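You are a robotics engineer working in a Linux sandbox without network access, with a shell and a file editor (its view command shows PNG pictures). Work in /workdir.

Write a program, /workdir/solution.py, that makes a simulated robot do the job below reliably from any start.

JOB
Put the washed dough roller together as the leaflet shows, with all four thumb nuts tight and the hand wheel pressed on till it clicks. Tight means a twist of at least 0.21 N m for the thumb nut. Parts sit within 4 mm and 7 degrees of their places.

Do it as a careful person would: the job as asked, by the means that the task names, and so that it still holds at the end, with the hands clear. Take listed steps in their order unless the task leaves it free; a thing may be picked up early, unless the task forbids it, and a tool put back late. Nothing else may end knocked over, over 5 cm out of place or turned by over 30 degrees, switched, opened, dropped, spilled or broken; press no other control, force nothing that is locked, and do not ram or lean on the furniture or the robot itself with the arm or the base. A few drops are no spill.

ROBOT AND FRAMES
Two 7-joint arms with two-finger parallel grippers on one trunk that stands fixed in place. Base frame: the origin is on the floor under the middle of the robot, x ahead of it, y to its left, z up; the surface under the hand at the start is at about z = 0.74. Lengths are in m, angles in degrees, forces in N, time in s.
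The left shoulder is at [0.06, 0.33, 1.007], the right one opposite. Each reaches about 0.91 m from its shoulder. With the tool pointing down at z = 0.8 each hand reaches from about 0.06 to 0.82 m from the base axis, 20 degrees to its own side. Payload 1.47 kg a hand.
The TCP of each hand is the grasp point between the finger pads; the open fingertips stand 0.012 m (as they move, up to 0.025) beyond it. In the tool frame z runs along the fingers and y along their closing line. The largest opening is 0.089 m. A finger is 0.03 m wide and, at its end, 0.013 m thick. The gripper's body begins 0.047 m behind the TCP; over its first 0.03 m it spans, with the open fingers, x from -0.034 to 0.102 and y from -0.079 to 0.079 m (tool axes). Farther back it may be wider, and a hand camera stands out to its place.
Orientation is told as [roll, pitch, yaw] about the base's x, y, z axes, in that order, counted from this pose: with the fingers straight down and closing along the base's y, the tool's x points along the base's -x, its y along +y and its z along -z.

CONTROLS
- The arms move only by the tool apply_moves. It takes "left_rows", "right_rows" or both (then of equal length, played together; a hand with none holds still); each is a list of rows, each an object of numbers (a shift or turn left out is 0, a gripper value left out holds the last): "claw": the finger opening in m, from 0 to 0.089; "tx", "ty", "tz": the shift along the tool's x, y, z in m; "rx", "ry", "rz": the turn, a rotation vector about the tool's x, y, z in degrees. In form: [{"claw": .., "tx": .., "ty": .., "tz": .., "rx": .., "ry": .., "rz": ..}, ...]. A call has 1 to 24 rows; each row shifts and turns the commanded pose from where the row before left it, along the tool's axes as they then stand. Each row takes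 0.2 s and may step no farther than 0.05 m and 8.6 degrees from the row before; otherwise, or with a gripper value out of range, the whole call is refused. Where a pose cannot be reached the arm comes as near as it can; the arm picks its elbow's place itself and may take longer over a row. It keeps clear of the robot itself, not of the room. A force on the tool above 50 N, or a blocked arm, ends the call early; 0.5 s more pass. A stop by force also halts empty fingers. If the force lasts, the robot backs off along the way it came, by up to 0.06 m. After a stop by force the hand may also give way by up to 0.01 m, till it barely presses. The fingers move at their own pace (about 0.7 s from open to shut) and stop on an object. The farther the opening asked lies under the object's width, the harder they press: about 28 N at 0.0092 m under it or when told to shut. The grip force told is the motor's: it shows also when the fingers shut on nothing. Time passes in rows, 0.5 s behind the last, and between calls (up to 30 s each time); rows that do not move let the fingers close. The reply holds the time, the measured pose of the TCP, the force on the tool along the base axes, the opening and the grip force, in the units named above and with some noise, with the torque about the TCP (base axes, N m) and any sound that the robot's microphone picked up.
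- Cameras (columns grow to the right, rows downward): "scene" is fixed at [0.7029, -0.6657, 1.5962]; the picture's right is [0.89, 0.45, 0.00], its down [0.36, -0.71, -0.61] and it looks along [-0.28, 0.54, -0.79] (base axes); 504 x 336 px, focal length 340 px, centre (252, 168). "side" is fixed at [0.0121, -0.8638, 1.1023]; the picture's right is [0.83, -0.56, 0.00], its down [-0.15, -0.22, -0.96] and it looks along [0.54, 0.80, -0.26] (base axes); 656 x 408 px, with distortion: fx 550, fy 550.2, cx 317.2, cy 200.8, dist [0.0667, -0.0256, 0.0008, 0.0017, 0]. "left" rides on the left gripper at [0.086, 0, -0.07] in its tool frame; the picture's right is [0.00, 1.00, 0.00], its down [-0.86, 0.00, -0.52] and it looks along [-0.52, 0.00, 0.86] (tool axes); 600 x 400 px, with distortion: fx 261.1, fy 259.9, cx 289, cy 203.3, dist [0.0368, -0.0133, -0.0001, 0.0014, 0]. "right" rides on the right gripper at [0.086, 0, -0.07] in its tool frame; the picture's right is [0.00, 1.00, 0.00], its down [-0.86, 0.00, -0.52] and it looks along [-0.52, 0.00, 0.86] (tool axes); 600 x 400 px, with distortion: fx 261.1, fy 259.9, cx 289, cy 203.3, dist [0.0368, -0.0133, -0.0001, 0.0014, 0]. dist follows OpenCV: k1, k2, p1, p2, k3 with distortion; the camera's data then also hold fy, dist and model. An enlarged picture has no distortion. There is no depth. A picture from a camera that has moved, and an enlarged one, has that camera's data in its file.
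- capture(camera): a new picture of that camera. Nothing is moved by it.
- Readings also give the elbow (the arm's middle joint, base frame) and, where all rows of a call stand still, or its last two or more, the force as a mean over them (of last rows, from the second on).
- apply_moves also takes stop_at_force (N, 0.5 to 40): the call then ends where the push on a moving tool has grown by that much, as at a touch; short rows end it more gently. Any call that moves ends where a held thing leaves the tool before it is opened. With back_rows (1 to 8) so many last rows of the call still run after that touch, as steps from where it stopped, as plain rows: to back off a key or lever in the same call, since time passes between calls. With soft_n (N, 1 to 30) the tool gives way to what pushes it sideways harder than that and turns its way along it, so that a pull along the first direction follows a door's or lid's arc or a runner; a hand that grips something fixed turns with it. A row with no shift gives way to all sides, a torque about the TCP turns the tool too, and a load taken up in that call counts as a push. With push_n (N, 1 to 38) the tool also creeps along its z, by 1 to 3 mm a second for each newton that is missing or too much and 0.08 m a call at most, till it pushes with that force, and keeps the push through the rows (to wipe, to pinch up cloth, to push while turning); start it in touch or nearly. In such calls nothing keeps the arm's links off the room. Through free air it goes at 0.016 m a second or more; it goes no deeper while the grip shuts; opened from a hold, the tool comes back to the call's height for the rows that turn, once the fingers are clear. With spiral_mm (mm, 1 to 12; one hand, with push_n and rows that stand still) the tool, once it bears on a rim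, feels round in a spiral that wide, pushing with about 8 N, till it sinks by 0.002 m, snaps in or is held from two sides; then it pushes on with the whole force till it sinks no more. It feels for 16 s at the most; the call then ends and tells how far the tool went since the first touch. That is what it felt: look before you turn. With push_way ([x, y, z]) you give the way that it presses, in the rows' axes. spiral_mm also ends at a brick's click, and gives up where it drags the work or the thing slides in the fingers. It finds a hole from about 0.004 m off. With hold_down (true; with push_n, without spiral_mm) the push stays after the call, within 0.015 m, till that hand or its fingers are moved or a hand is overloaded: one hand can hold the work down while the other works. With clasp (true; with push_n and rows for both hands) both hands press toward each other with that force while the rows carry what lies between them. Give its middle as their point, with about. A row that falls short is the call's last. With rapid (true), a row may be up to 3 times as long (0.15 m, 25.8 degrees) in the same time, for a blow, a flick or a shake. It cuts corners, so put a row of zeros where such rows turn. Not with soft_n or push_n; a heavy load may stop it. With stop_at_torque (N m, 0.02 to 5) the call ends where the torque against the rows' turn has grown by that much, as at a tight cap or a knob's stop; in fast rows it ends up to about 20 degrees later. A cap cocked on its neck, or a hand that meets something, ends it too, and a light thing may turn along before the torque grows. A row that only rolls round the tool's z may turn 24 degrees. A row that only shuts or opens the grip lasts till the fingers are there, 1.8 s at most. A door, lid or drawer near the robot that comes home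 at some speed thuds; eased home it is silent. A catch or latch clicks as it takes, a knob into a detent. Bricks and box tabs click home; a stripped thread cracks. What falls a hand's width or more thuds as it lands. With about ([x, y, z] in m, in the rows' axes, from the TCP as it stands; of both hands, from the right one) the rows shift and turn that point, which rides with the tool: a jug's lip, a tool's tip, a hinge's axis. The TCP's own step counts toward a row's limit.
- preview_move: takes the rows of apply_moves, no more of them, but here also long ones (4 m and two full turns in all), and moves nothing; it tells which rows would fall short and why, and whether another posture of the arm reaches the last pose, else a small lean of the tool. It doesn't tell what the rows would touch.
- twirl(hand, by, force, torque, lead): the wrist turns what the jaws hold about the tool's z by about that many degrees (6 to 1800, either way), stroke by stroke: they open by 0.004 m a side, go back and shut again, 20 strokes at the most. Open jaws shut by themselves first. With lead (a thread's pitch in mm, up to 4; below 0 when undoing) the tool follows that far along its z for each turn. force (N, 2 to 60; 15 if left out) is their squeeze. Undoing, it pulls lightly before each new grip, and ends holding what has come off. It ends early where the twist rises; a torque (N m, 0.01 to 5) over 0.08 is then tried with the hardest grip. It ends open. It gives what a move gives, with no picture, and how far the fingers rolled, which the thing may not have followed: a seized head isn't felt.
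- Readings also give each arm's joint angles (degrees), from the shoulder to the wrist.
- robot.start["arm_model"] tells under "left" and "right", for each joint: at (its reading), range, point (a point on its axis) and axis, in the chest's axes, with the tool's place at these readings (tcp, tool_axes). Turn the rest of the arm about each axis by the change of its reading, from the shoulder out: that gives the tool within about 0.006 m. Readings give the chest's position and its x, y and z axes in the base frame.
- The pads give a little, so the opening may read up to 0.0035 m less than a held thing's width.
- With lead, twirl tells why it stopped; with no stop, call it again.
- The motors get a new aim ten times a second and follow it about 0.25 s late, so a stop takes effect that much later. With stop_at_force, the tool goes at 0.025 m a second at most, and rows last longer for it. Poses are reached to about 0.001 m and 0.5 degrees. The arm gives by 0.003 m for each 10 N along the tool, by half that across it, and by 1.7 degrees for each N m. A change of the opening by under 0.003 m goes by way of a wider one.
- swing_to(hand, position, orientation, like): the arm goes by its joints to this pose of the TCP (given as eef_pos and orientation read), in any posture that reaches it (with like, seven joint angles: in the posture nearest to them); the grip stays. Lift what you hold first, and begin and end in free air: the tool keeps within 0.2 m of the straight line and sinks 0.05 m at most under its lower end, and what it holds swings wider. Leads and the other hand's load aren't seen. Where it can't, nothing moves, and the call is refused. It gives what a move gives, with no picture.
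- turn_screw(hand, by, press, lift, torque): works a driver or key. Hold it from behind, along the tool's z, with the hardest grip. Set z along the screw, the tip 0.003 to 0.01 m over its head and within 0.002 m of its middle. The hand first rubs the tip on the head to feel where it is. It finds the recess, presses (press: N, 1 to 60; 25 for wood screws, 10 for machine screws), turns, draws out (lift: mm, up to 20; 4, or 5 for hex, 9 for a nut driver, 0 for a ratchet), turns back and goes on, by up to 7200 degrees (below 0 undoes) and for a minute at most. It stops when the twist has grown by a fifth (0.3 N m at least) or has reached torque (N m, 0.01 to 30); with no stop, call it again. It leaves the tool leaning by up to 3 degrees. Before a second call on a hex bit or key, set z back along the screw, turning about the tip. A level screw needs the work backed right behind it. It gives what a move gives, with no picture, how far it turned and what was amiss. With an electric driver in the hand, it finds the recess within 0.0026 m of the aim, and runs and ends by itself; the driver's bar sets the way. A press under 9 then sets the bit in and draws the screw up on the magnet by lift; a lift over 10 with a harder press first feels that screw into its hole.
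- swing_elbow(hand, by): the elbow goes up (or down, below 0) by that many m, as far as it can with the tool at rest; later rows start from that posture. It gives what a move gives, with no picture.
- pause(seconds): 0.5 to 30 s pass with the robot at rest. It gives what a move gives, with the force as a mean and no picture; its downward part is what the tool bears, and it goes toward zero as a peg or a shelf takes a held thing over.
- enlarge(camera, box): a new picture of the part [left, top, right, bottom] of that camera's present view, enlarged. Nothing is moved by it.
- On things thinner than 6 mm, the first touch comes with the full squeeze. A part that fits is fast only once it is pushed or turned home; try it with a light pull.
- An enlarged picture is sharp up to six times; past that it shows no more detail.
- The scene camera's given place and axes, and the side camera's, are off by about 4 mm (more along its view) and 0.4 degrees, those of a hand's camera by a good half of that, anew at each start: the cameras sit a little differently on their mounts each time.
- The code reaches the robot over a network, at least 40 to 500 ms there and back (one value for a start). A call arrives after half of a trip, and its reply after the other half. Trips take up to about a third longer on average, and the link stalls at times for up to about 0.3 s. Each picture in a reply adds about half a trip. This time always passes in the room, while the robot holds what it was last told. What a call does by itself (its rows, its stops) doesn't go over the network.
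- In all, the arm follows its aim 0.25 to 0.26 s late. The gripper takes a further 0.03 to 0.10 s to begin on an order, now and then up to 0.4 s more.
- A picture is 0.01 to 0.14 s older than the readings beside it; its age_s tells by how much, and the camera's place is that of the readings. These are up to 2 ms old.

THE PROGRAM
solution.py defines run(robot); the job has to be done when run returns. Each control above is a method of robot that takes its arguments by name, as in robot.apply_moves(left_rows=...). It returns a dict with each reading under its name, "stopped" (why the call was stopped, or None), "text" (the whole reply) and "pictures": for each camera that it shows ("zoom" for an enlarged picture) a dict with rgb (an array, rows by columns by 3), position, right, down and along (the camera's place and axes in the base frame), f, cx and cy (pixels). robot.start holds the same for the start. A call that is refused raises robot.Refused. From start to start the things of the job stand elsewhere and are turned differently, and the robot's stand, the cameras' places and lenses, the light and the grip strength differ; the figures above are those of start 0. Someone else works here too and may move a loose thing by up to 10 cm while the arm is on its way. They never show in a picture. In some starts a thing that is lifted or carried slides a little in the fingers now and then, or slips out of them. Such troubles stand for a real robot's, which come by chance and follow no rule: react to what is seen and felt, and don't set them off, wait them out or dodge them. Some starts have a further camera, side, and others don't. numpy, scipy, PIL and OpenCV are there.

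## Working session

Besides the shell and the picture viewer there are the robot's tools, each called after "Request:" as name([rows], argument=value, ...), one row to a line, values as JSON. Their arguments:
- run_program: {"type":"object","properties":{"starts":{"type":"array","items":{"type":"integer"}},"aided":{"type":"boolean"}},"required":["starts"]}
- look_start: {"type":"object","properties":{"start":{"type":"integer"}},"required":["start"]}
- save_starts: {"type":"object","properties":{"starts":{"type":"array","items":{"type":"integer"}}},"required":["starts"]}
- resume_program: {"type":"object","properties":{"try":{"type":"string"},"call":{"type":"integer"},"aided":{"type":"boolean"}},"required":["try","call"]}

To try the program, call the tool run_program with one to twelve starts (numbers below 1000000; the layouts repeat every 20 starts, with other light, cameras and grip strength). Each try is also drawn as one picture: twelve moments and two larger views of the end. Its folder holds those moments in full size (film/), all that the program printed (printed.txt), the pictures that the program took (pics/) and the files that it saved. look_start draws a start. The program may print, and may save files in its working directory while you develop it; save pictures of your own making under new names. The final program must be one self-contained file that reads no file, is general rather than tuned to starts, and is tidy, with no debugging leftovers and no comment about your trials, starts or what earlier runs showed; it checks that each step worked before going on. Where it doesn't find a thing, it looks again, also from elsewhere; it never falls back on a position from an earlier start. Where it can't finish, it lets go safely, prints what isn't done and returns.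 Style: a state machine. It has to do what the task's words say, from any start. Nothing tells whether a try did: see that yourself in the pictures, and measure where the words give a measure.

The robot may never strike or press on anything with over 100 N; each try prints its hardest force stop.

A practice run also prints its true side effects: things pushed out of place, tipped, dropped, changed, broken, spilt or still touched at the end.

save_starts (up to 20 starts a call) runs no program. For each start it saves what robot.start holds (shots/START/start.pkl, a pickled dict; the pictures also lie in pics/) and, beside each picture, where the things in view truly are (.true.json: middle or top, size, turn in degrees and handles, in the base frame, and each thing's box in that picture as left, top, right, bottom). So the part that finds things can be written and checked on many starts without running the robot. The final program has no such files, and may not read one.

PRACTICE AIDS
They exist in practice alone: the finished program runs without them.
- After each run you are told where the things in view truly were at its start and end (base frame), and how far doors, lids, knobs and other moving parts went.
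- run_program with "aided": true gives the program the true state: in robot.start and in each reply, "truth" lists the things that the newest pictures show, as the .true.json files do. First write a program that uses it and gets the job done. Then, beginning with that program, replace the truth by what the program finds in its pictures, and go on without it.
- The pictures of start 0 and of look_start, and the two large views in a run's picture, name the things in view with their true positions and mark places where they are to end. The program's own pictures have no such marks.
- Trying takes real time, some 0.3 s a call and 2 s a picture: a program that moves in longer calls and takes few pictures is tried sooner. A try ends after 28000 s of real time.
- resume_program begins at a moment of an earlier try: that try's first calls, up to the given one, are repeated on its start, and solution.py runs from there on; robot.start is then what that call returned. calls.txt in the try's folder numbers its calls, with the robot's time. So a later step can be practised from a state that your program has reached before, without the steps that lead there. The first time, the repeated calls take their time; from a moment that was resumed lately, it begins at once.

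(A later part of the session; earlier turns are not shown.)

```bash
cd /workdir && cat src/50_job.py
```

```text
# ------------------------------------------------------------------ the job

class State(enum.Enum):
    """Each state is carried out by the method of Assembly that bears its name."""
    SURVEY = "find the base and the parts"
    CHOOSE = "choose the next part and look at it closely"
    PLAN = "choose the hand, the grip and the seat"
    CLEAR = "move a neighbour out of the part's way"
    PICK = "take the part"
    CARRY = "bring it before its seat"
    INSERT = "slide it in"
    TIGHTEN = "run a nut down and tighten it"
    PRESS = "press the wheel on"
    RELEASE = "let go"
    CHECK = "see that the part sits right"
    SET_DOWN = "put the part on the table"
    RECOVER = "get clear after trouble"
    FINISH = "take the hands away"
    END = "return"


# Rounds of survey views for the left arm: the point looked at (x, and y from the base), yaw, tilt.
# The right arm's are their mirror images.
SURVEYS = [
    [(0.50, 0.32, 90, -10), (0.52, 0.28, 190, -10), (0.50, 0.0, 270, 0), (0.47, 0.0, 150, 5), (0.58, 0.0, 30, 15)],
    [(0.62, 0.36, 80, 8), (0.42, 0.38, 150, -8), (0.40, 0.12, 240, -5), (0.56, 0.02, 200, -5), (0.66, 0.14, 50, 12)],
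    [(0.44, 0.44, 100, 0), (0.64, 0.30, 200, -12), (0.62, 0.18, 285, 10), (0.42, -0.05, 220, 5), (0.48, 0.12, 60, -5)],
]
# Where, in mm from the aim, one try after the other feels for a part's way in.
PROBES = [(0, 0)] * 3 + [(1.5, 0), (-1.5, 0), (0, 1.5), (0, -1.5), (2, 2), (-2, -2), (2, -2), (-2, 2)]
MOST_TROUBLES = 10  # for one part; setting it down to change the grip counts as one
STROKE, NUT_TORQUE = 300, 0.30
WHEEL_HOME_PUSH, MOST_WHEEL_PUSH = 4, 17


class Assembly:
    """The state machine that works through the leaflet."""

    def __init__(self, robot):
        self.robot, self.scene = robot, Scene()
        self.arms = [Arm(robot, side) for side in ("left", "right")]
        self.arm, self.todo = self.arms[0], list(LEAFLET)
        self.part = self.plan_made = self.grip = self.goal = self.aim = self.last_held = None
        self.close_views, self.surveys, self.troubles = [], 0, 0
        self.left_at = None  # how far short of its seat the part was left, while that is still to be checked
        self.fast = False

    def run(self):
        state = State.SURVEY
        while state is not State.END:
            try:
                state = getattr(self, state.name.lower())()
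            except (Trouble, self.robot.Refused) as trouble:
                print(f"Trouble in trying to {state.value}: {trouble}")
                state = self.after_trouble(state, trouble)
        for name, count in collections.Counter(step.kind.name for step in self.todo).items():
            print(f"Not done: {count} x {name}")
        if not self.todo:
            print("The dough roller is put together.")

    def after_trouble(self, state, trouble):
        self.troubles += 1
        if state is State.FINISH or self.troubles > MOST_TROUBLES + 3:
            return State.END
        if isinstance(trouble, Dropped):
            self.part.at, self.grip = self.arm.now @ inverse(self.grip.at), None
            offset = self.part.at[:3, 3] - self.goal.at[:3, 3]
            if self.goal.step and np.linalg.norm(np.cross(offset, self.out())) < 0.03:
                self.left_at = min(offset @ self.out(), self.goal.step.entry)
            self.scene.lose(self.part, (self.last_held - self.arm.now)[:3, 3])
        elif state in (State.PICK, State.CHECK):
            self.scene.lose(self.part, np.zeros(3))
        if self.left_at is not None:
            self.grip = None
        return State.SET_DOWN if self.grip and state is not State.SET_DOWN else State.RECOVER

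    # -------------------------------------------------------------- moves and looks that the states share

    def home(self, arm):
        middle = self.scene.base.at[1, 3] if self.scene.base else 0.0
        place = pose((0.24, min(middle + 0.45, 0.5) if arm.sign > 0 else -0.5, 1.08))
        return upright_tool(place[:3, 3], arm.bearing(place) + 180 + np.clip(arm.roll, -60, 60))

    def work_with(self, arm):
        """Takes the other hand out of this one's way."""
        for other in self.arms:
            if other is not arm and apart(other.now, self.home(other))[0] > 0.12:
                self.cross(other, self.home(other))
        self.arm = arm

    def travel(self, arm, goal, claw=None):
        self.work_with(arm)
        self.cross(arm, goal, claw)

    def cross(self, arm, goal, claw=None):
        """Takes the hand up, across and down to the goal; on the way the fingers go to the opening `claw`."""
        if not self.grip:
            arm.unwind()
        raised, over = self.scene.relief().route(arm, goal, self.moving_points(arm, claw))
        stopped = raised is not arm.now and arm.move(*arm.line(arm.now, raised))
        self.check_hold()
        stopped = stopped or arm.swing(over)
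        self.check_hold()
        if over is not goal:
            stopped = stopped or arm.move(*arm.line(arm.now, goal), claw=claw)
            self.check_hold()
        if stopped or (np.array(apart(arm.now, goal)) > (0.012, 5)).any():
            arm.shunned.append(goal)
            raise Trouble(f"the {arm.side} hand did not get there ({stopped or 'out of reach'})")
        if claw and abs(arm.width - claw) > 0.0012:
            arm.fingers(claw)

    def moving_points(self, arm, claw=None):
        """Points, in the tool frame, all over the hand and what it holds."""
        load = [carry(inverse(self.grip.at), self.part.kind.shape.points)] if self.grip else []
        return np.vstack([*hand_skin(hand_at(arm.width), hand_at(claw or arm.width)), *load])[::2]

    def check_hold(self):
        if self.grip and self.arm.width < self.grip.width - 0.0045:
            raise Dropped(f"the {self.part.kind.name} has left the fingers")
        self.last_held = self.arm.now

    def nearest_arms(self, place, lead=0.0):
        """The arms by their distance from the place; the one at work counts as so much nearer."""
        return sorted(self.arms, key=lambda arm: np.linalg.norm(place - arm.shoulder) - lead * (arm is self.arm))

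    def look_at(self, thing, count, avoid=()):
        """Close views of a thing, by the hand at work unless the other one is much nearer."""
        views = []
        for arm in self.nearest_arms(thing.middle, 0.15):
            for tool in vantages(arm, thing, self.scene, count - len(views), [*avoid, *views]):
                with contextlib.suppress(Trouble):
                    self.travel(arm, tool)
                    views.append(arm.camera.take(thing.surroundings(0.025)))
        if not views:
            raise Trouble(f"there is no good look at the {thing.kind.name}")
        return views

    def out(self):
        return self.scene.base.at[:3, :3] @ self.goal.step.out if self.goal.step else Z

    def short_of(self, tool):
        return (self.arm.now[:3, 3] - tool[:3, 3]) @ self.out()

    # -------------------------------------------------------------- finding

    def look_round(self, middle):
        """The next round of survey views."""
        outlooks, self.surveys, views = SURVEYS[self.surveys % len(SURVEYS)], self.surveys + 1, []
        for arm in sorted(self.arms, key=lambda arm: arm is not self.arm):
            for x, y, yaw, tilt in outlooks:
                point = np.array([x, middle + arm.sign * y, TABLE])
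                tool = arm.pulled_in(looking_at(point, arm.sign * yaw, 0.40, tilt))
                if has_room(arm, tool, self.scene.relief()):
                    with contextlib.suppress(Trouble):
                        self.travel(arm, tool, claw=WIDEST)
                        views.append(arm.camera.take())
        if not views:
            raise Trouble("neither hand gets a look at the table")
        return views

    def survey(self):
        scene, first = self.scene, [arm.camera.first for arm in self.arms]
        views = [] if self.surveys else first
        for _ in range(2):
            views = views + self.look_round(scene.base.at[1, 3] if scene.base else red_middle(first))
            scene.read(views, collections.Counter(step.kind for step in self.todo))
            if len(scene.loose) == len(self.todo) and all(thing.exact or thing.kind.patch for thing in scene.loose):
                break
        scene.loose.sort(key=lambda thing: np.linalg.norm(thing.middle - scene.base.middle))
        if not scene.fitted:
            self.choose_wheel_side()
        return State.CHOOSE

    def choose_wheel_side(self):
        """The base is the same both ways round: the wheel goes to the end where it is easier to press on."""
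        scene, costs = self.scene, []
        wheels = [thing for thing in scene.loose if thing.kind is WHEEL] or [scene.base]
        nearest = self.nearest_arms(wheels[0].middle)[0]
        scene.fitted = LEAFLET[:-1]
        planner = Planner(self.arms, scene, Thing(WHEEL, UPRIGHT))
        scene.fitted = []
        for same in BASE.symmetries:
            seat = seat_of(LEAFLET[-1], Thing(BASE, scene.base.at @ same))
            costs.append(min(grip.cost + planner.stance(arm, seat, grip, RELEASE_ROOM).cost + 5 * (arm is not nearest)
                             for grip in WHEEL.grips for arm in self.arms))
        scene.base.at = scene.base.at @ BASE.symmetries[np.argmin(costs)]

    def inspect(self, thing):
        """Finds out how a part lies; returns the close views of it, or none if it is not there."""
        self.scene.blanks.append(thing.middle)
        views = self.look_at(thing, 2)
        found = self.scene.orient(thing, views)
        if found.support < 0.42 or found.weakest < 0.2:
            return []
        self.scene.blanks.pop()
        thing.at, thing.exact = found.at, True
        return views

    def choose(self):
        if not self.todo or self.troubles > MOST_TROUBLES:
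            return State.FINISH
        kind = self.todo[0].kind
        self.part = next((thing for thing in self.scene.loose if thing.kind is kind), None)
        if not self.part:
            raise Trouble(f"no {kind.name} is to be seen")
        for other in self.scene.neighbours(self.part):
            if not other.exact:
                self.inspect(other)
        unsure = kind.patch or self.troubles or not self.part.exact
        self.close_views = self.inspect(self.part) if unsure else []
        if unsure and not self.close_views:
            raise Trouble(f"the {kind.name} is not where it was seen")
        return State.PLAN

    def adopt_plan(self, seats):
        """Takes on the best plan that the robot confirms, if there is one; with no seats, one for a lay-by."""
        for _ in range(8):
            planner = Planner(self.arms, self.scene, self.part)
            plan = planner.plan(on_table(self.part.at), seats or planner.lay_bys(), seats and self.left_at is None)
            if not plan.arm:
                break
            take, put = plan.pick.tool, planner.stance(plan.arm, plan.goal, plan.grip, RELEASE_ROOM).tool
            self.work_with(plan.arm)
            if plan.arm.can_reach(take, put):
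                self.plan_made, self.goal = plan, plan.goal
                return True
            plan.arm.shunned.append(put if plan.arm.can_reach(take) else take)
        return False

    def plan(self):
        alike = [step for step in self.todo if step.kind is self.part.kind]
        steps = alike if self.left_at is None else [self.goal.step]
        if self.adopt_plan([seat_of(step, self.scene.base) for step in steps]):
            return State.PICK
        if self.left_at is not None:
            raise Trouble(f"there is no way to take the {self.part.kind.name} again")
        return State.CLEAR

    def clear(self):
        name, self.close_views = self.part.kind.name, []
        for self.part in self.scene.neighbours(self.part):
            if self.part.exact and self.adopt_plan([]):
                return State.PICK
        raise Trouble(f"there is no way to bring the {name} to its seat")

    # -------------------------------------------------------------- handling

    def pick(self):
        plan, part, scene = self.plan_made, self.part, self.scene
        arm, grip, shape = plan.arm, plan.grip, part.kind.shape
        back = way_off(plan.pick.tool)
        self.travel(arm, moved(plan.pick.tool, 0.055 * back), claw=plan.pick.opening)
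        view, others, lever = arm.camera.take(), scene.bodies(part), part.at[:3, 3] - part.middle
        shifts, degrees = (0.0012, 3) if self.close_views else ((0.002, 0.002, 0.0005), (0.3, 0.3, 1.5))
        loose = freedom(shifts, degrees, lever=lever)
        found = fit(shape, part.at, [view, *self.close_views], others, loose)
        if fit(shape, found.at, [view], others, 0.4 * loose, wide=False).support < 0.2:
            raise Trouble(f"the {part.kind.name} is no longer there")
        tool, part.at = found.at @ inverse(part.at) @ plan.pick.tool, found.at
        stopped = arm.move(moved(tool, 0.05 * back), moved(tool, 0.008 * back), step=0.01, stop_at_force=5)
        stopped = stopped or arm.move(tool, step=0.0025, stop_at_force=5)
        if stopped and apart(arm.now, tool)[0] > 0.005:
            arm.shunned.append(tool)
            scene.bumps.append(tool)
            raise Trouble(f"the fingers met something on their way to the {part.kind.name}")
        if not stopped:
            arm.settle(tool, 0.001)
        off = (inverse(tool) @ arm.now)[:3, 3] * (1, 0, 1)
        arm.fingers(0)
        if abs(arm.width - grip.width) > 0.004:
            arm.fingers(plan.pick.opening)
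            raise Trouble(f"the fingers did not close on the {part.kind.name} as they should")
        self.grip, self.last_held = Grip(inverse(part.at) @ tool @ pose(off), grip.width), arm.now
        scene.loose.remove(part)
        if self.left_at is not None:
            self.take_aim(staying=True)
            return State.PRESS if part.kind is WHEEL else State.INSERT
        aside = Relief(scene.fitted_bodies(scene.base.at)).way_out(shape, part.at)
        if aside.any():
            arm.move(moved(arm.now, 0.002 * Z), moved(arm.now, 0.002 * Z + aside), step=0.004, stop_at_force=8)
        arm.move(moved(arm.now, 0.025 * Z), step=0.007)
        self.check_hold()
        return State.CARRY if self.goal.step else State.SET_DOWN

    def take_aim(self, staying=False):
        """Works out how the hand must stand at the goal, with the part as it now lies in the fingers."""
        if self.goal.step:
            self.goal = seat_of(self.goal.step, self.scene.base)
        planner = Planner(self.arms, self.scene, self.part, held=True, staying=staying)
        self.aim = planner.stance(self.arm, self.goal, self.grip, RELEASE_ROOM)
        if self.aim.tool is None:
            raise Trouble(f"the {self.part.kind.name} cannot be brought home in this grip")

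    def measure(self):
        """One look shows how the part lies in the fingers, and that the base has stayed where it was."""
        view, shape, base = self.arm.camera.take(), self.part.kind.shape, self.scene.base
        start = view.tool @ inverse(self.grip.at)
        lever, across = start[:3, 3] - carry(view.tool, 0.015 * Z), view.tool[:3, 1]
        crosswise = unit(np.cross(across, carry(start, self.part.kind.core) - view.eye[:3, 3]))
        axes = np.array([crosswise, across, np.cross(crosswise, across)]).T
        narrow = freedom((0.001, 0.0002, 0.0004), (0.2, 1, 0.2), axes, lever)
        wide = freedom((0.007, 0.0003, 0.005), (0.5, 10, 0.5), axes, lever)
        held = steady_or_shifted(shape, start, [view], [], narrow, wide)
        pads = view.tool @ shift(z=0.015)
        far_off = best_of(fit(shape, pads @ shift(x) @ turn(Y, degrees) @ inverse(pads) @ start, [view], [], wide)
                          for x in (-0.03, -0.015, 0, 0.015, 0.03) for degrees in (-40, -20, 0, 20, 40))
        if far_off.support > max(0.55, 1.2 * held.support + 0.03):
            held = far_off
        if held.support < 0.3:
            raise Trouble(f"it is not clear how the {self.part.kind.name} lies in the fingers")
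        self.grip = Grip(inverse(held.at) @ view.tool, self.grip.width)
        found = steady_or_shifted(BASE.shape, base.at, [view], self.scene.bodies()[1:] + [(shape, held.at)],
                                  freedom((0.0003, 0.0003, 0.0001), (0, 0, 0.1)), Scene.BASE_FREEDOM)
        if found.count > 30 and found.support < 0.15:
            raise Trouble("the base is no longer where it was")
        if found.support > 0.5 and (np.array(apart(found.at, base.at)) > (0.0015, 1)).any():
            base.at = found.at

    def carry(self):
        """Keeps the part low for as long as the way is free, so that it has no long fall if it slips."""
        self.take_aim()
        low = self.scene.relief().last_low(self.arm, self.aim.tool, self.moving_points(self.arm))
        if np.linalg.norm((low - self.arm.now)[:2, 3]) > 0.05 and self.arm.strain(low) < np.inf:
            self.travel(self.arm, low)
        for _ in range(3):
            self.travel(self.arm, moved(self.aim.tool, self.goal.waiting))
            self.measure()
            self.take_aim(staying=True)
            if (np.array(apart(self.arm.now, moved(self.aim.tool, self.goal.waiting))) < (0.006, 4)).all():
                return State.INSERT
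        raise Trouble(f"the {self.part.kind.name} keeps shifting in the fingers")

    def push(self, seat, force):
        """Moves in toward the seat till the force grows by that much; slowly where a touch is to be expected."""
        step, depths = self.goal.step, [self.short_of(seat)]
        end = step.short - 0.004 * step.out[2]
        while depths[-1] > end:
            near = min(abs(depths[-1] - step.entry), abs(depths[-1] - step.short)) < 0.012
            depths.append(max(depths[-1] - (0.002 if near else 0.008), end))
        self.arm.move(*(moved(seat, depth * self.out()) for depth in depths[1:] or [end]), stop_at_force=force)
        self.check_hold()

    def insert(self):
        arm, step, out = self.arm, self.goal.step, self.out()
        across, arm.heard, self.fast = self.scene.base.at[:3, 1], "", False
        for first, second in PROBES:
            seat = moved(self.aim.tool, 0.001 * (first * across + second * np.cross(out, across)))
            mouth = moved(seat, (step.entry + 0.004) * out)
            stopped = arm.move(moved(seat, self.goal.waiting) if self.short_of(mouth) > 0.02 else mouth, mouth,
                               step=0.01, stop_at_force=5)
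            self.check_hold()
            if stopped:
                raise Trouble(f"the {step.kind.name} met something on the way to its seat")
            self.left_at = None
            arm.settle(mouth, along=out)
            self.push(seat, 5)
            if self.short_of(seat) < max(step.entry - 0.008, step.short + 0.003) and self.work_in(seat):
                self.left_at = step.short
                return {NUT: State.TIGHTEN, WHEEL: State.PRESS}.get(step.kind, State.RELEASE)
            if not self.draw_out(seat, np.clip(arm.force @ out, 0, 25) + 12):
                return State.RELEASE
            if step.kind is WHEEL:  # low down, the machine hides it from the camera
                arm.move(moved(arm.now, self.goal.waiting[2] * Z), step=0.02)
                self.check_hold()
            self.measure()
            self.take_aim(staying=True)
        raise Trouble(f"the {step.kind.name} does not go in")

    def work_in(self, seat):
        """Eases a part that has begun to go in but binds, giving way to what pushes it sideways."""
        arm, out = self.arm, self.out()
        for force in (7, 10, 13, 16):
            if self.short_of(seat) < self.goal.step.short + 0.0025:
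                return True
            sideways = arm.force - (arm.force @ out) * out
            seat = moved(seat, np.clip(0.0003 * sideways, -0.001, 0.001))
            arm.move(moved(seat, (self.short_of(seat) + 0.003) * out))
            self.push(seat, force)
        return self.short_of(seat) < self.goal.step.short + 0.0025

    def tighten(self):
        """Runs the nut down stroke by stroke, with the hand upright over the rod, then twists it tight."""
        arm, seat = self.arm, self.goal.at
        down = (seat @ NUT.grips[0].at)[:3, 3]

        def centred():
            return upright_tool(down + self.left_at * Z, lean_and_yaw(arm.now)[1])

        if not self.grip or (np.array(apart(arm.now, centred())) > (0.0025, 2.5)).any():
            if self.grip:
                self.let_go()
            arm = self.nearest_arms(down, 0.1)[0]
            start = upright_tool(down + self.left_at * Z, arm.bearing(seat) + 180 + 130)
            self.travel(arm, moved(start, 0.04 * Z), claw=0.044)
            if arm.move(start, step=0.01, stop_at_force=5):
                raise Trouble("the fingers met something on their way to the nut")
            arm.settle(start, 0.001)
        self.grip = None
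        for _ in range(14):
            degrees = max(arm.roll + STROKE / 2, 10)
            count = int(degrees / 24) + 1
            sink = min(THREAD_PITCH * degrees / 360, self.left_at)
            stroke = [{"rz": degrees / count, "tz": sink / count}] * count
            stopped = arm.play([{"claw": 0.025}] + stroke, stop_at_torque=0.12)
            if arm.width < 0.026:
                raise Trouble("the nut is not on its rod")
            if stopped:
                arm.read(self.robot.twirl(hand=arm.side, by=360, force=15, torque=NUT_TORQUE, lead=1000 * THREAD_PITCH))
                self.fast = "torque" in (arm.reply["stopped"] or "")
                if self.fast:
                    return State.RELEASE
            self.left_at -= sink
            degrees = STROKE / 2 - arm.roll
            count = int(abs(degrees) / 24) + 1
            arm.play([{"claw": 0.038}] + [{"rz": -degrees / count}] * count)
            arm.settle(centred(), 0.001)
        raise Trouble("the nut does not get tight")

    def press(self):
        """Pushes the wheel on, a millimetre at a time, till it has clicked and bears on its stop."""
        arm, out, free = self.arm, self.out(), self.arm.force
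        push = 0.0
        while self.short_of(self.aim.tool) > -0.005 and push < (WHEEL_HOME_PUSH if clicked(arm) else MOST_WHEEL_PUSH):
            arm.play([dict(zip(("tx", "ty", "tz"), (-0.001 * out @ arm.now[:3, :3]).tolist()))] + [{"tx": 0.0}] * 2)
            self.check_hold()
            push = (arm.force - free) @ out
        self.fast = clicked(arm)
        if not self.fast and self.draw_out(self.aim.tool, max(push, 0) + 6):
            raise Trouble("the wheel did not click")
        return State.RELEASE

    def draw_out(self, seat, force):
        """Takes the part back out of its way in; where it sticks, it is to be left."""
        depth, goal = self.short_of(seat), moved(seat, (self.goal.step.entry + 0.01) * self.out())
        loosened = moved(self.arm.now, 0.004 * self.out())
        stuck = self.arm.move(*self.arm.between(self.arm.now, loosened, 0.001), goal, step=0.005, stop_at_force=force)
        self.check_hold()
        self.left_at = depth if stuck else None
        return not stuck

    def let_go(self):
        """Opens the fingers just enough, and lifts the hand off."""
        arm, self.grip = self.arm, None
        if arm.width < self.aim.opening - 0.002:
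            arm.fingers(self.aim.opening)
        off = moved(arm.now, 0.02 * way_off(arm.now))
        height = max(self.aim.tool[2, 3] + self.goal.waiting[2] - 0.01, off[2, 3] + 0.01)
        arm.move(*arm.between(arm.now, off, 0.005), at_height(off, height), step=0.03)

    def release(self):
        self.let_go()
        return State.CHECK

    def check(self):
        """Looks for the part in its seat, and failing that on the way into it."""
        step, scene, part, views = self.goal.step, self.scene, self.part, []
        seat, out = scene.base.at @ step.seat, self.out()
        part.at = moved(seat, max(self.left_at, 0) * out if not self.fast else 0 * Z)
        loose = freedom((0.0015, 0.0015, 0.003), 2, seat[:3, :3], part.at[:3, 3] - part.middle)
        if part not in scene.loose:
            scene.loose.insert(0, part)
        for depths in ([0], np.arange(0, step.entry + 0.006, 0.005)):
            views += self.look_at(part, 2, views)
            found = best_of([steady_or_shifted(step.kind.shape, moved(seat, depth * out), views, scene.bodies(part),
                                               0.2 * loose, loose) for depth in depths])
            if step.kind is BAR and seen_through(BAR.shape, found.at, views, scene.fitted_bodies(scene.base.at)) > 0.3:
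                found = Fit(seat)  # the top of a bare frame has the same outline
            seated = found.support > 0.3 and (np.array(apart(found.at, seat)) < (0.0035, 6)).all()
            if seated and (self.fast or step.kind not in (NUT, WHEEL)):
                return self.tick_off(step)
        if step.kind is NUT:
            found = either_way_up(NUT.shape, found, views, scene.bodies(part))
        part.at, self.left_at, self.close_views = found.at, max((found.at[:3, 3] - seat[:3, 3]) @ out, 0), views[-2:]
        self.troubles += 1
        if found.support < 0.42 or self.troubles > MOST_TROUBLES:
            self.left_at = None
            scene.loose.remove(part)
            raise Trouble(f"the {step.kind.name} is not in its seat")
        if step.kind is NUT and part.at[2, 2] < 0:
            self.left_at = None
        elif step.kind is NUT and self.left_at < step.short + 0.003:
            scene.loose.remove(part)
            return State.TIGHTEN
        return State.PLAN

    def tick_off(self, step):
        self.scene.loose.remove(self.part)
        self.scene.fitted.append(step)
        self.todo.remove(step)
        self.troubles, self.left_at, self.fast = 0, None, False
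        for arm in self.arms:
            arm.shunned = []
        return State.CHOOSE

    def set_down(self):
        """Puts the part on the planned lay-by; after trouble, back where it came from or on any lay-by."""
        arm, planned = self.arm, not self.goal.step
        if not planned:
            planner = Planner(self.arms, self.scene, self.part, held=True)
            spots = [on_table(self.part.at)] + planner.lay_bys()
            self.goal = min(spots, key=lambda spot: planner.stance(arm, spot, self.grip, RELEASE_ROOM).cost
                            + (spot is not spots[0]))
        self.take_aim()
        self.travel(arm, moved(self.aim.tool, self.goal.waiting))
        if not arm.move(moved(self.aim.tool, 0.01 * Z), step=0.01, stop_at_force=3):
            arm.move(moved(self.aim.tool, -0.012 * Z), step=0.002, stop_at_force=3)
        self.check_hold()
        self.part.at = arm.now @ inverse(self.grip.at)
        self.scene.loose.insert(0, self.part)
        self.let_go()
        self.troubles += planned
        return State.CHOOSE if planned else State.RECOVER

    def recover(self):
        """Leaves the hands empty and raised, for a new look."""
        arm = self.arm
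        if self.grip:
            arm.move(at_height(arm.now, TABLE), step=0.004, stop_at_force=3)
            arm.fingers(min(self.grip.width + 0.012, WIDEST))
            self.grip = None
        elif self.left_at is not None and arm.width < self.aim.opening - 0.002:
            arm.fingers(self.aim.opening)
        raised = at_height(arm.now, max(TABLE + 0.27, arm.now[2, 3] + 0.01))
        arm.move(*arm.line(arm.now, arm.pulled_in(raised)), step=0.02)
        if self.troubles > MOST_TROUBLES:
            return State.FINISH
        return State.SURVEY if self.left_at is None else State.CHECK

    def finish(self):
        self.travel(self.arm, self.home(self.arm))
        return State.END


def clicked(arm):
    return "snap" in arm.heard or "click" in arm.heard


def red_middle(views):
    """About how far to the left the base's red plate lies."""
    chart = Chart(views, (0.2, -0.4), (0.8, 0.5), 0.005)
    red = cv2.blur(chart.colour(RED, TABLE + PLATE_TOP), (31, 31))
    return chart.places(np.unravel_index(red.argmax(), red.shape)[::-1])[1] if red.max() > 0.15 else 0.0


def run(robot):
    Assembly(robot).run()
```

```bash
cd /workdir && cat src/45_plan.py
```

```text
# ------------------------------------------------------------------ planning

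PICK_ROOM, RELEASE_ROOM = (0.018, 0.011, 0.006), (0.009, 0.005)


@dataclass(eq=False)
class Spot:
    """A pose that a part is taken from or brought to, and where, from there, it waits on the way."""
    at: np.ndarray
    waiting: np.ndarray
    step: Step = None


@dataclass
class Stance:
    """How a hand stands at a spot, and how far its fingers open there."""
    cost: float = np.inf
    tool: np.ndarray = None
    opening: float = 0.0


@dataclass
class Plan:
    cost: float = np.inf
    arm: Arm = None
    grip: Grip = None
    pick: Stance = None
    goal: Spot = None


def on_table(at):
    return Spot(at, 0.055 * Z)


def seat_of(step, base):
    """The step's spot; the part waits before its entry, and higher than the rods."""
    waiting = (step.entry + 0.008) * np.array(step.out, float)
    waiting[2] = ROD_TOP + 0.022 - carry(step.seat, step.kind.shape.corners)[:, 2].min()
    return Spot(base.at @ step.seat, base.at[:3, :3] @ waiting, step)


def way_off(tool):
    """The steepest way up that does not take a finger against what lies between them."""
    return unit(Z - tool[2, 1] * tool[:3, 1])


class Planner:
    """Chooses arm, grip and stances for one part.

    A part that is `held` already is allowed less room; a hand that is `staying` keeps to its present orientation.
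    """

    def __init__(self, arms, scene, part, held=False, staying=False):
        self.arms, self.scene, self.kind, self.held, self.staying = arms, scene, part.kind, held, staying
        self.relief, self.stances = scene.relief(part), {}

    def stance(self, arm, spot, grip, rooms):
        key = arm, spot, grip, rooms
        if key not in self.stances:
            options, best = [], Stance()
            for same in self.kind.symmetries:
                tool = spot.at @ same @ grip.at
                change = apart(tool, arm.now)[1] if self.staying else 0
                if tool[2, 2] < -0.47 and abs(tool[2, 1]) < 0.74 and change < 20:
                    cost = np.degrees(np.arccos(min(-tool[2, 2], 1))) / 40 + 3 * abs(tool[2, 1]) + change / 5
                    cost += 4 * sum(apart(tool, bump)[0] < 0.03 and abs(tool[:3, 1] @ bump[:3, 1]) > 0.85
                                    for bump in self.scene.bumps)
                    options.append((cost + max(arm.strain(tool), arm.strain(moved(tool, spot.waiting))), tool))
            for (cost, tool), (rank, room) in itertools.product(sorted(options, key=lambda o: o[0]), enumerate(rooms)):
                cost, opening = cost + 0.4 * rank, grip.width + room
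                slant = round(np.degrees(np.arctan2(-tool[2, 0], -tool[2, 2])), -1)
                if cost < best.cost and grip.fouls(self.kind.shape, opening, slant):
                    cost += 3 if self.held else np.inf
                if cost < best.cost:
                    cost += self.relief.tightness(moved(tool, 0.003 * self.held * Z), grip.width, opening)
                    if abs(tool[2, 1]) > 0.3 and cost < best.cost:
                        cost += 2 + self.relief.tightness(moved(tool, 0.04 * way_off(tool)), grip.width, opening)
                    best = Stance(cost, tool, opening) if cost < best.cost else best
            self.stances[key] = best
        return self.stances[key]

    def direct(self, origin, goals, grips=None):
        """The best way to bring the part to a goal in one grip; `goals` gives the cost that follows each."""
        best, least = Plan(), min(goals.values(), default=np.inf)
        for grip, arm in itertools.product(sorted(grips or self.kind.grips, key=lambda grip: grip.cost), self.arms):
            if grip.cost + least >= best.cost:
                break
            pick = self.stance(arm, origin, grip, PICK_ROOM)
            for goal, onward in goals.items():
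                cost = grip.cost + pick.cost + onward
                if cost < best.cost and not (goal.step and grip.cost >= ROUGH):
                    cost += self.stance(arm, goal, grip, RELEASE_ROOM).cost
                    best = Plan(cost, arm, grip, pick, goal) if cost < best.cost else best
        return best

    def lay_bys(self):
        """Spots on open ground where the part can be set down; a roller would roll off them."""
        shape, spots = self.kind.shape, []
        for place in () if self.kind.rolls else self.scene.clearings(self.arms, np.linalg.norm(shape.half)):
            for turned in products(turns(Z, 45), self.kind.rests):
                at = self.relief.rested(shape, moved(turned, np.r_[place, TABLE] - carry(turned, shape.middle)))
                points = carry(at, shape.points)
                level = abs(points[:, 2].min() - TABLE - self.relief.lift(np.r_[place, TABLE][None])) < 0.001
                new = all(max(apart(at @ same, spot.at)) > 0.05
                          for spot in spots[-24:] for same in self.kind.symmetries)
                if level and new and self.relief.lift(points, 0.009) < 0.001 and points[:, 0].min() > self.scene.front:
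                    spots.append(on_table(at))
        return spots

    def plan(self, origin, goals, relays=True):
        """Straight to a goal if that goes well enough; else by way of lay-bys, to change the grip or the hand."""
        goals, spots = dict.fromkeys(goals, 0.0), []
        best = self.direct(origin, goals)
        for bearable in (9, 24, 45) if relays else ():
            if best.cost > bearable:
                spots = spots or self.lay_bys()
                goals = {**goals, **{spot: 3 + self.direct(spot, goals).cost for spot in spots}}
                best = self.direct(origin, goals)
        return best if best.arm else self.direct(origin, goals, self.kind.spare_grips)


def has_room(arm, tool, relief):
    """Whether the arm can hold its hand there, well clear of everything."""
    return arm.strain(tool) < np.inf and relief.lift(carry(tool, hand_skin(hand_at(WIDEST))[1][::4]), 0.02) < -0.02


def vantages(arm, thing, scene, count, avoid=()):
    """Tool poses from which the hand camera has a good look at the thing, each from another side."""
    relief, blockers = scene.relief(), scene.bodies(thing)
    probes = carry(thing.at, thing.kind.shape.points[::len(thing.kind.shape.points) // 30])
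    options = []
    for off, ahead, aside in itertools.product(range(-120, 121, 40), (25, 6), (-26, -13, 0, 13, 26)):
        tool = looking_at(thing.middle, arm.bearing(thing.at) + 180 + off, 0.29, 0, ahead, aside)
        if has_room(arm, tool, relief):
            eye = carry(tool, CAMERA_MOUNT[:3, 3])
            way = unit(thing.middle - eye)
            hidden = 1 - in_sight(eye, probes, blockers).mean()
            options.append((4 * hidden + 3 * (1 + way[2]) + 0.3 * arm.strain(tool), tool, way))
    chosen, ways, last = [], [unit(thing.middle - view.eye[:3, 3]) for view in avoid], arm.now
    for _ in range(count if options else 0):
        def cost(option):
            angle = min([np.degrees(np.arccos(min(option[2] @ other, 1))) for other in ways] + [32])
            trip = apart(option[1], last)[0] + abs(arm.roll_for(option[1]) - arm.roll_for(last)) / 250
            return option[0] + trip - angle / 12
        _, last, way = min(options, key=cost)
        chosen.append(last)
        ways.append(way)
    return chosen
```

```bash
cd /workdir && cat src/11_parts.py | sed -n 1,260p
```

```text
# ------------------------------------------------------------------ the hand

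CAMERA_MOUNT = shift(0.0858, 0, -0.07) @ turn(Y, -31.1) @ turn(Z, 90)
WIDEST = 0.089


def fingertip(opening):
    """How far the fingertips stand beyond the TCP: they swing on an arc."""
    return np.sqrt(0.055 ** 2 - (opening / 2 - 0.009) ** 2) - 0.030


@functools.lru_cache(maxsize=None)
def hand_shape(opening_mm):
    """The hand in the tool frame: two fingers, their two links, the housing, then the rest up to the wrist."""
    pad, tip = opening_mm / 2000, fingertip(opening_mm / 1000)
    solids = [box(span(0.015), (j * pad, j * (pad + 0.013)), (tip - 0.042, tip)) for j in SIGNS]
    link = [(pad, tip - 0.042), (pad + 0.016, tip - 0.042), (pad + 0.032, tip - 0.060),
            (pad + 0.026, tip - 0.070), (0.3 * pad + 0.012, -0.050)]
    solids += [Solid([(x, j * y, z) for x in span(0.014) for y, z in link]) for j in SIGNS]
    housing = [(i * x, j * 0.052, z) for i in SIGNS for j in SIGNS for x, z in ((0.026, -0.047), (0.039, -0.155))]
    camera = carry(CAMERA_MOUNT, list(itertools.product(span(0.014), span(0.014), (-0.026, 0.002))))
    strut = [(x, y, z + dz) for x, z in ((0.035, -0.125), (0.085, -0.092)) for y in span(0.006) for dz in span(0.006)]
    solids += [Solid(housing), box(span(0.008), span(0.087), (-0.095, -0.045)),
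               box((-0.058, -0.030), span(0.018), (-0.123, -0.083)), Solid(camera), Solid(strut),
               lathed(Z, [(-0.155, 0.048), (-0.19, 0.048), (-0.21, 0.075), (-0.31, 0.075)])]
    return Shape(solids)


def hand_at(opening):
    return hand_shape(round(1000 * opening))


@functools.lru_cache(maxsize=64)
def hand_skin(*hands):
    """Points on the fingers, and points on the rest, of a hand that goes through these openings."""
    fingers = [solid.skin(0.004) for hand in hands for solid in hand.solids[:2]]
    rest = [solid.skin(0.007) for hand in hands for solid in hand.solids[2:4]]
    rest += [solid.skin(0.007) for solid in hands[0].solids[4:-1]] + [hands[0].solids[-1].skin(0.016)]
    return np.vstack(fingers), np.vstack(rest)


# ------------------------------------------------------------------ the parts
# When a part is fitted, its x runs along the rollers, toward the hand wheel, and its z is up.

TABLE, BOARD_TOP = 0.740, 0.749
PLATE_TOP = 0.012
FRAME_X, ROD_Y, ROD_TOP = 0.085, 0.036, 0.162
PEG_X, PEG_Y, PEG_SHOULDER, PEG_TOP = 0.050, 0.054, 0.064, 0.074
FRAME_HEIGHT, SLOT_FLOOR, SLOT_HALF = 0.1226, 0.032, 0.009


def base_shape():
    solids = [box(span(0.110), span(0.070), (0, PLATE_TOP), RED)]
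    for i, j in itertools.product(SIGNS, SIGNS):
        rod, peg = (i * FRAME_X, j * ROD_Y, 0), (i * PEG_X, j * PEG_Y, 0)
        solids += [lathed(Z, [(PLATE_TOP, 0.004), (ROD_TOP - 0.005, 0.004), (ROD_TOP, 0.002)], through=rod),
                   lathed(Z, [(PLATE_TOP, 0.007), (PEG_SHOULDER, 0.007)], through=peg),
                   lathed(Z, [(PEG_SHOULDER, 0.0035), (PEG_TOP - 0.003, 0.0035), (PEG_TOP, 0.002)], through=peg)]
    return Shape(solids, spacing=0.004)


def frame_shape():
    cheek = [(SLOT_HALF, SLOT_FLOOR), (0.048, SLOT_FLOOR), (0.048, FRAME_HEIGHT),
             (SLOT_HALF + 0.004, FRAME_HEIGHT), (SLOT_HALF, FRAME_HEIGHT - 0.004)]
    solids = [box(span(0.010), span(0.048), (0, SLOT_FLOOR))]
    solids += [Solid([(x, j * y, z) for x in span(0.010) for y, z in cheek]) for j in SIGNS]
    return Shape(solids, [(Z, (0, j * ROD_Y, FRAME_HEIGHT), 0.005) for j in SIGNS], spacing=0.003)


# On the board, a frame stands over two pegs.
FRAME_PEGS = Shape([lathed(Z, [(0, 0.0045), (0.013, 0.0045)], through=(0, j * ROD_Y, 0)) for j in SIGNS])


def roller_shape(colour, with_stub):
    solids = [lathed(X, [(-0.068, 0.020), (0.068, 0.020)], colour)]
    solids += [lathed(X, [(i * 0.068, 0.008), (i * 0.097, 0.008)]) for i in SIGNS]
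    if with_stub:
        solids.append(lathed(X, [(0.097, 0.006), (0.114, 0.006), (0.1175, 0.0035)]))
    return Shape(solids, spacing=0.003)


def block_shape(height, colour):
    half = height / 2
    core = [(x, j * y, k * z) for x in span(0.011) for j in SIGNS for k in SIGNS
            for y, z in ((0.008, half - 0.0035), (0.0055, half))]
    flange = [(0.0136, half - 0.0033), (0.0128, half - 0.0033), (0.011, half - 0.0063)]
    flanges = [[(i * x, y, k * z) for x, z in flange for y in span(0.014) for k in SIGNS] for i in SIGNS]
    return Shape([Solid(corners, colour) for corners in (core, *flanges)], spacing=0.0015)


def feed_table_shape():
    solids = [box(span(0.066), span(0.029), (0, 0.009), GREEN)]
    solids += [box((i * 0.060, i * 0.066), span(0.029), (0.009, 0.0255), GREEN) for i in SIGNS]
    return Shape(solids, [(Z, (i * PEG_X, 0, 0.009), 0.0045) for i in SIGNS], spacing=0.003)


def bar_shape():
    return Shape([box(span(0.010), span(0.048), span(0.005))],
                 [(k * Z, (0, j * ROD_Y, k * 0.005), 0.005) for j in SIGNS for k in SIGNS])


def nut_shape():
    return Shape([lathed(Z, [(0.005, 0.0147), (0.015, 0.0147)], BLACK), lathed(Z, [(0, 0.009), (0.005, 0.009)], BLACK)],
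                 [(Z, (0, 0, 0.015), 0.0045), (-Z, (0, 0, 0), 0.0045)])


def wheel_shape():
    return Shape([lathed(X, [(-0.0062, 0.026), (0.007, 0.026)], BLACK),
                  lathed(X, [(-0.0183, 0.011), (-0.0062, 0.011)], BLACK),
                  lathed(X, [(0.007, 0.0055), (0.031, 0.0055), (0.033, 0.004)], RED, through=(0, 0, 0.017))])


ROUGH = 6.0


@dataclass(eq=False)
class Grip:
    """The tool's pose on a part, the width between the pads, and how little this grip is liked.

    A grip that costs ROUGH or more serves to move the part on the table, but not to fit it.
    """
    at: np.ndarray
    width: float
    cost: float = 0.0

    @functools.lru_cache(maxsize=8192)
    def fouls(self, shape, opening, slant):
        """Whether the hand, opened that far, would meet the part itself; it comes in at a slant to its fingers."""
        points = carry(inverse(self.at), shape.skin)
        points = np.vstack([points + away * turn(Y, slant)[:3, 2] for away in (0, 0.01, 0.025)])
        return any(solid.gap(points).min() < 0.001 for solid in hand_at(opening).solids[:6])


def pinch(middle, across, width, depths, tilts, cost=0.0, down=-Z):
    """Grips that close along `across`, tilted from `down`, with the fingertips some depth past `middle`."""
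    grips = []
    for (rank, depth), tilt, side in itertools.product(enumerate(depths), tilts, SIGNS):
        along = rotation(across * np.radians(tilt)) @ down
        axes = np.array([np.cross(side * across, along), side * across, along]).T
        at = pose(np.array(middle) + (depth - fingertip(width)) * along, axes)
        grips.append(Grip(at, width, cost + 0.6 * rank + min(abs(tilt), 60) / 40))
    return grips


@dataclass(eq=False)
class Kind:
    """A kind of part: the turns that leave it the same, the ways it can lie (the usual one first), its grips.

    Small parts are found as a patch of their colour, of radius `patch`; the others by their outline.
    """
    name: str
    shape: Shape
    symmetries: list
    rests: list
    grips: list
    patch: float = 0.0

    def core(self):
        """The middle of what has the part's main colour."""
        solids = self.shape.solids
        return Shape([solid for solid in solids if solid.colour == solids[0].colour]).middle

    def bulk(self):
        """The room that the part may take up while it is not known which way it faces."""
        middle, half = self.core, self.shape.half
        radius = np.linalg.norm((self.shape.corners - middle)[:, :2], axis=1).max() + 0.002
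        return Shape([lathed(Z, [(-half[2], radius), (half[2] + 0.003, radius)], through=middle)])

    def spare_grips(self):
        """Grips for a tight spot: on any edge of the faces that the usual grips hold, and from any side."""
        points, grips = self.shape.points, []
        faces = {(np.abs(grip.at[:3, 1]).argmax(), grip.width): grip.at[:3, 3] for grip in self.grips}
        for (axis, width), between in faces.items():
            across, spots = np.eye(3)[axis], []
            for point in points[np.abs(points[:, axis] - between[axis] - width / 2) < 0.0008] - across * width / 2:
                copies = np.array([carry(same, point) for same in self.symmetries])
                if all(np.linalg.norm(copies - spot, axis=1).min() > 0.3 * self.shape.half.max() for spot in spots):
                    spots.append(point)
            for spot, aside in itertools.product(spots, (0, -0.008, 0.008, -0.011, 0.011)):
                depth = 0.007 if abs(aside) < 0.01 else 0.004
                cost = 30 * np.linalg.norm(spot - self.core) + 60 * abs(aside) + (0 if self.rolls else ROUGH)
                grips += [Grip(grip.at @ shift(aside), width, cost)
                          for grip in pinch(spot, across, width, (depth,), range(0, 360, 15), down=np.roll(across, 1))]
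        return grips

    @property
    def rolls(self):
        return self.grips is ROLLER_GRIPS

    def unlike(self, batches, degrees):
        """The batches of orientations, without those that look within so many degrees like an earlier one."""
        alike = [UPRIGHT] if self is WHEEL else self.symmetries
        kept, taken = [[] for _ in batches], np.zeros((1, 16))
        for own, batch in zip(kept, batches):
            for turned in batch:
                if (taken @ turned.ravel()).max() < 2 + 2 * np.cos(np.radians(degrees)):
                    own.append(turned)
                    taken = np.vstack([taken, *((turned @ same).ravel() for same in alike)])
        return kept

    def orientations(self):
        """Two batches of orientations to start a fit from: those of rest, then all others."""
        anyhow = [pose(axes=axes) for axes in Rotation.random(2500, random_state=0).as_matrix()]
        return self.unlike([products(turns(Z, 30), self.rests), anyhow], 26)

    def leanings(self):
        """The orientations in which the part can lean on something, with one of its axes about level."""
        tilted = products(turns(Y, 10), [UPRIGHT, ON_SIDE]) + turns(X, 10)
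        return self.unlike([products(turns(Z, 9), tilted)], 7)[0]


SLIGHT, STEEP = (0, -10, 10, -20, 20), (0, -10, 10, -20, 20, -30, 30, -45, 45, -60, 60)
ASLANT = (-30, 30, -45, 45, -60, 60)
UPRIGHT, ON_SIDE, ON_END, OVERTURNED = np.eye(4), turn(X, 90), turn(Y, -90), turn(X, 180)
HALF_TURNS = turns(Z, 180)
FLIPS = products(HALF_TURNS, turns(X, 180))
ROLLER_GRIPS = [grip for x in (0, -0.012, 0.012, -0.024, 0.024)
                for grip in pinch((x, 0, 0), Y, 0.040, (0.014, 0.009), SLIGHT, cost=abs(x) * 50)]


def block_kind(name, height, colour):
    """A bearing block; the costlier grips serve to take it up where it lies on its side or end."""
    grips = pinch(0 * Z, X, 0.028, (0.004, 0.001, -0.002), STEEP) + pinch(0 * Z, Y, 0.028, (0.003, 0.0), STEEP, 1.0)
    for across, width, down in ((X, 0.028, Y), (Y, 0.028, X), (Z, height, X), (Z, height, Y)):
        grips += pinch(0 * Z, across, width, (0.003,), (0, 15), 1.5, down)
    return Kind(name, block_shape(height, colour), FLIPS, [UPRIGHT, ON_SIDE, ON_END], grips, 0.014)


BASE = Kind("base", base_shape(), HALF_TURNS, [UPRIGHT], [])
FRAME = Kind("side frame", frame_shape(), HALF_TURNS, [UPRIGHT, ON_END, ON_SIDE],
             pinch((0, 0.025, 0.095), X, 0.020, (0.010, 0.002), STEEP)
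             + pinch((0, 0.0285, 0.085), Y, 0.039, (0.001, -0.003), ASLANT, ROUGH))
STEEL_ROLLER = Kind("steel roller", roller_shape(PLAIN, True), turns(X, 15), [UPRIGHT], ROLLER_GRIPS)
WOODEN_ROLLER = Kind("wooden roller", roller_shape(ORANGE, False), products(HALF_TURNS, turns(X, 15)), [UPRIGHT],
                     ROLLER_GRIPS)
GAP_BLOCK = block_kind("gap block", 0.032, YELLOW)
TOP_BLOCK = block_kind("top block", 0.026, BLUE)
FEED_TABLE = Kind("feed table", feed_table_shape(), HALF_TURNS, [UPRIGHT, ON_SIDE, OVERTURNED, ON_END],
                  [grip for y in (-0.014, 0.014, -0.019, 0.019)
                   for grip in pinch((0.063, y, 0.018), X, 0.006, (0.005, 0.002), STEEP, cost=abs(y) * 50)]
                  + pinch((0, 0, 0.0045), Y, 0.058, (0.002,), SLIGHT, cost=1.5)
                  + pinch((0.051, 0, 0.0128), Y, 0.058, (0.0,), (45, 135), ROUGH))
BAR = Kind("top bar", bar_shape(), FLIPS, [UPRIGHT, ON_END, ON_SIDE],
           pinch((0, 0, 0), X, 0.020, (0.003, 0.001), STEEP)
           + pinch((0, 0.025, 0.005), X, 0.020, (-0.004,), (-45,), ROUGH)
           + pinch((0.003, 0.025, 0), Z, 0.010, (0.0,), (45,), ROUGH, -X))
NUT = Kind("thumb nut", nut_shape(), turns(Z, 15), [UPRIGHT, OVERTURNED, ON_SIDE],
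           pinch((0, 0, 0.010), Y, 0.030, (0.0065, 0.0045), (0,))
           + pinch((0, 0, 0.010), Y, 0.030, (0.0035, 0.0005), (10, 20, 30, 45), cost=1.0)
           + pinch((-0.0021, 0, 0.0126), Y, 0.030, (0,), (45,), ROUGH)
           + pinch((-0.0045, 0, 0.0155), Y, 0.030, (0,), (60,), ROUGH)
           + pinch((-0.0054, 0, 0.0002), Y, 0.030, (0,), (120,), ROUGH)
           + pinch((0, 0, 0.0075), Z, 0.015, (0.005,), (0,), ROUGH, X), 0.015)
```

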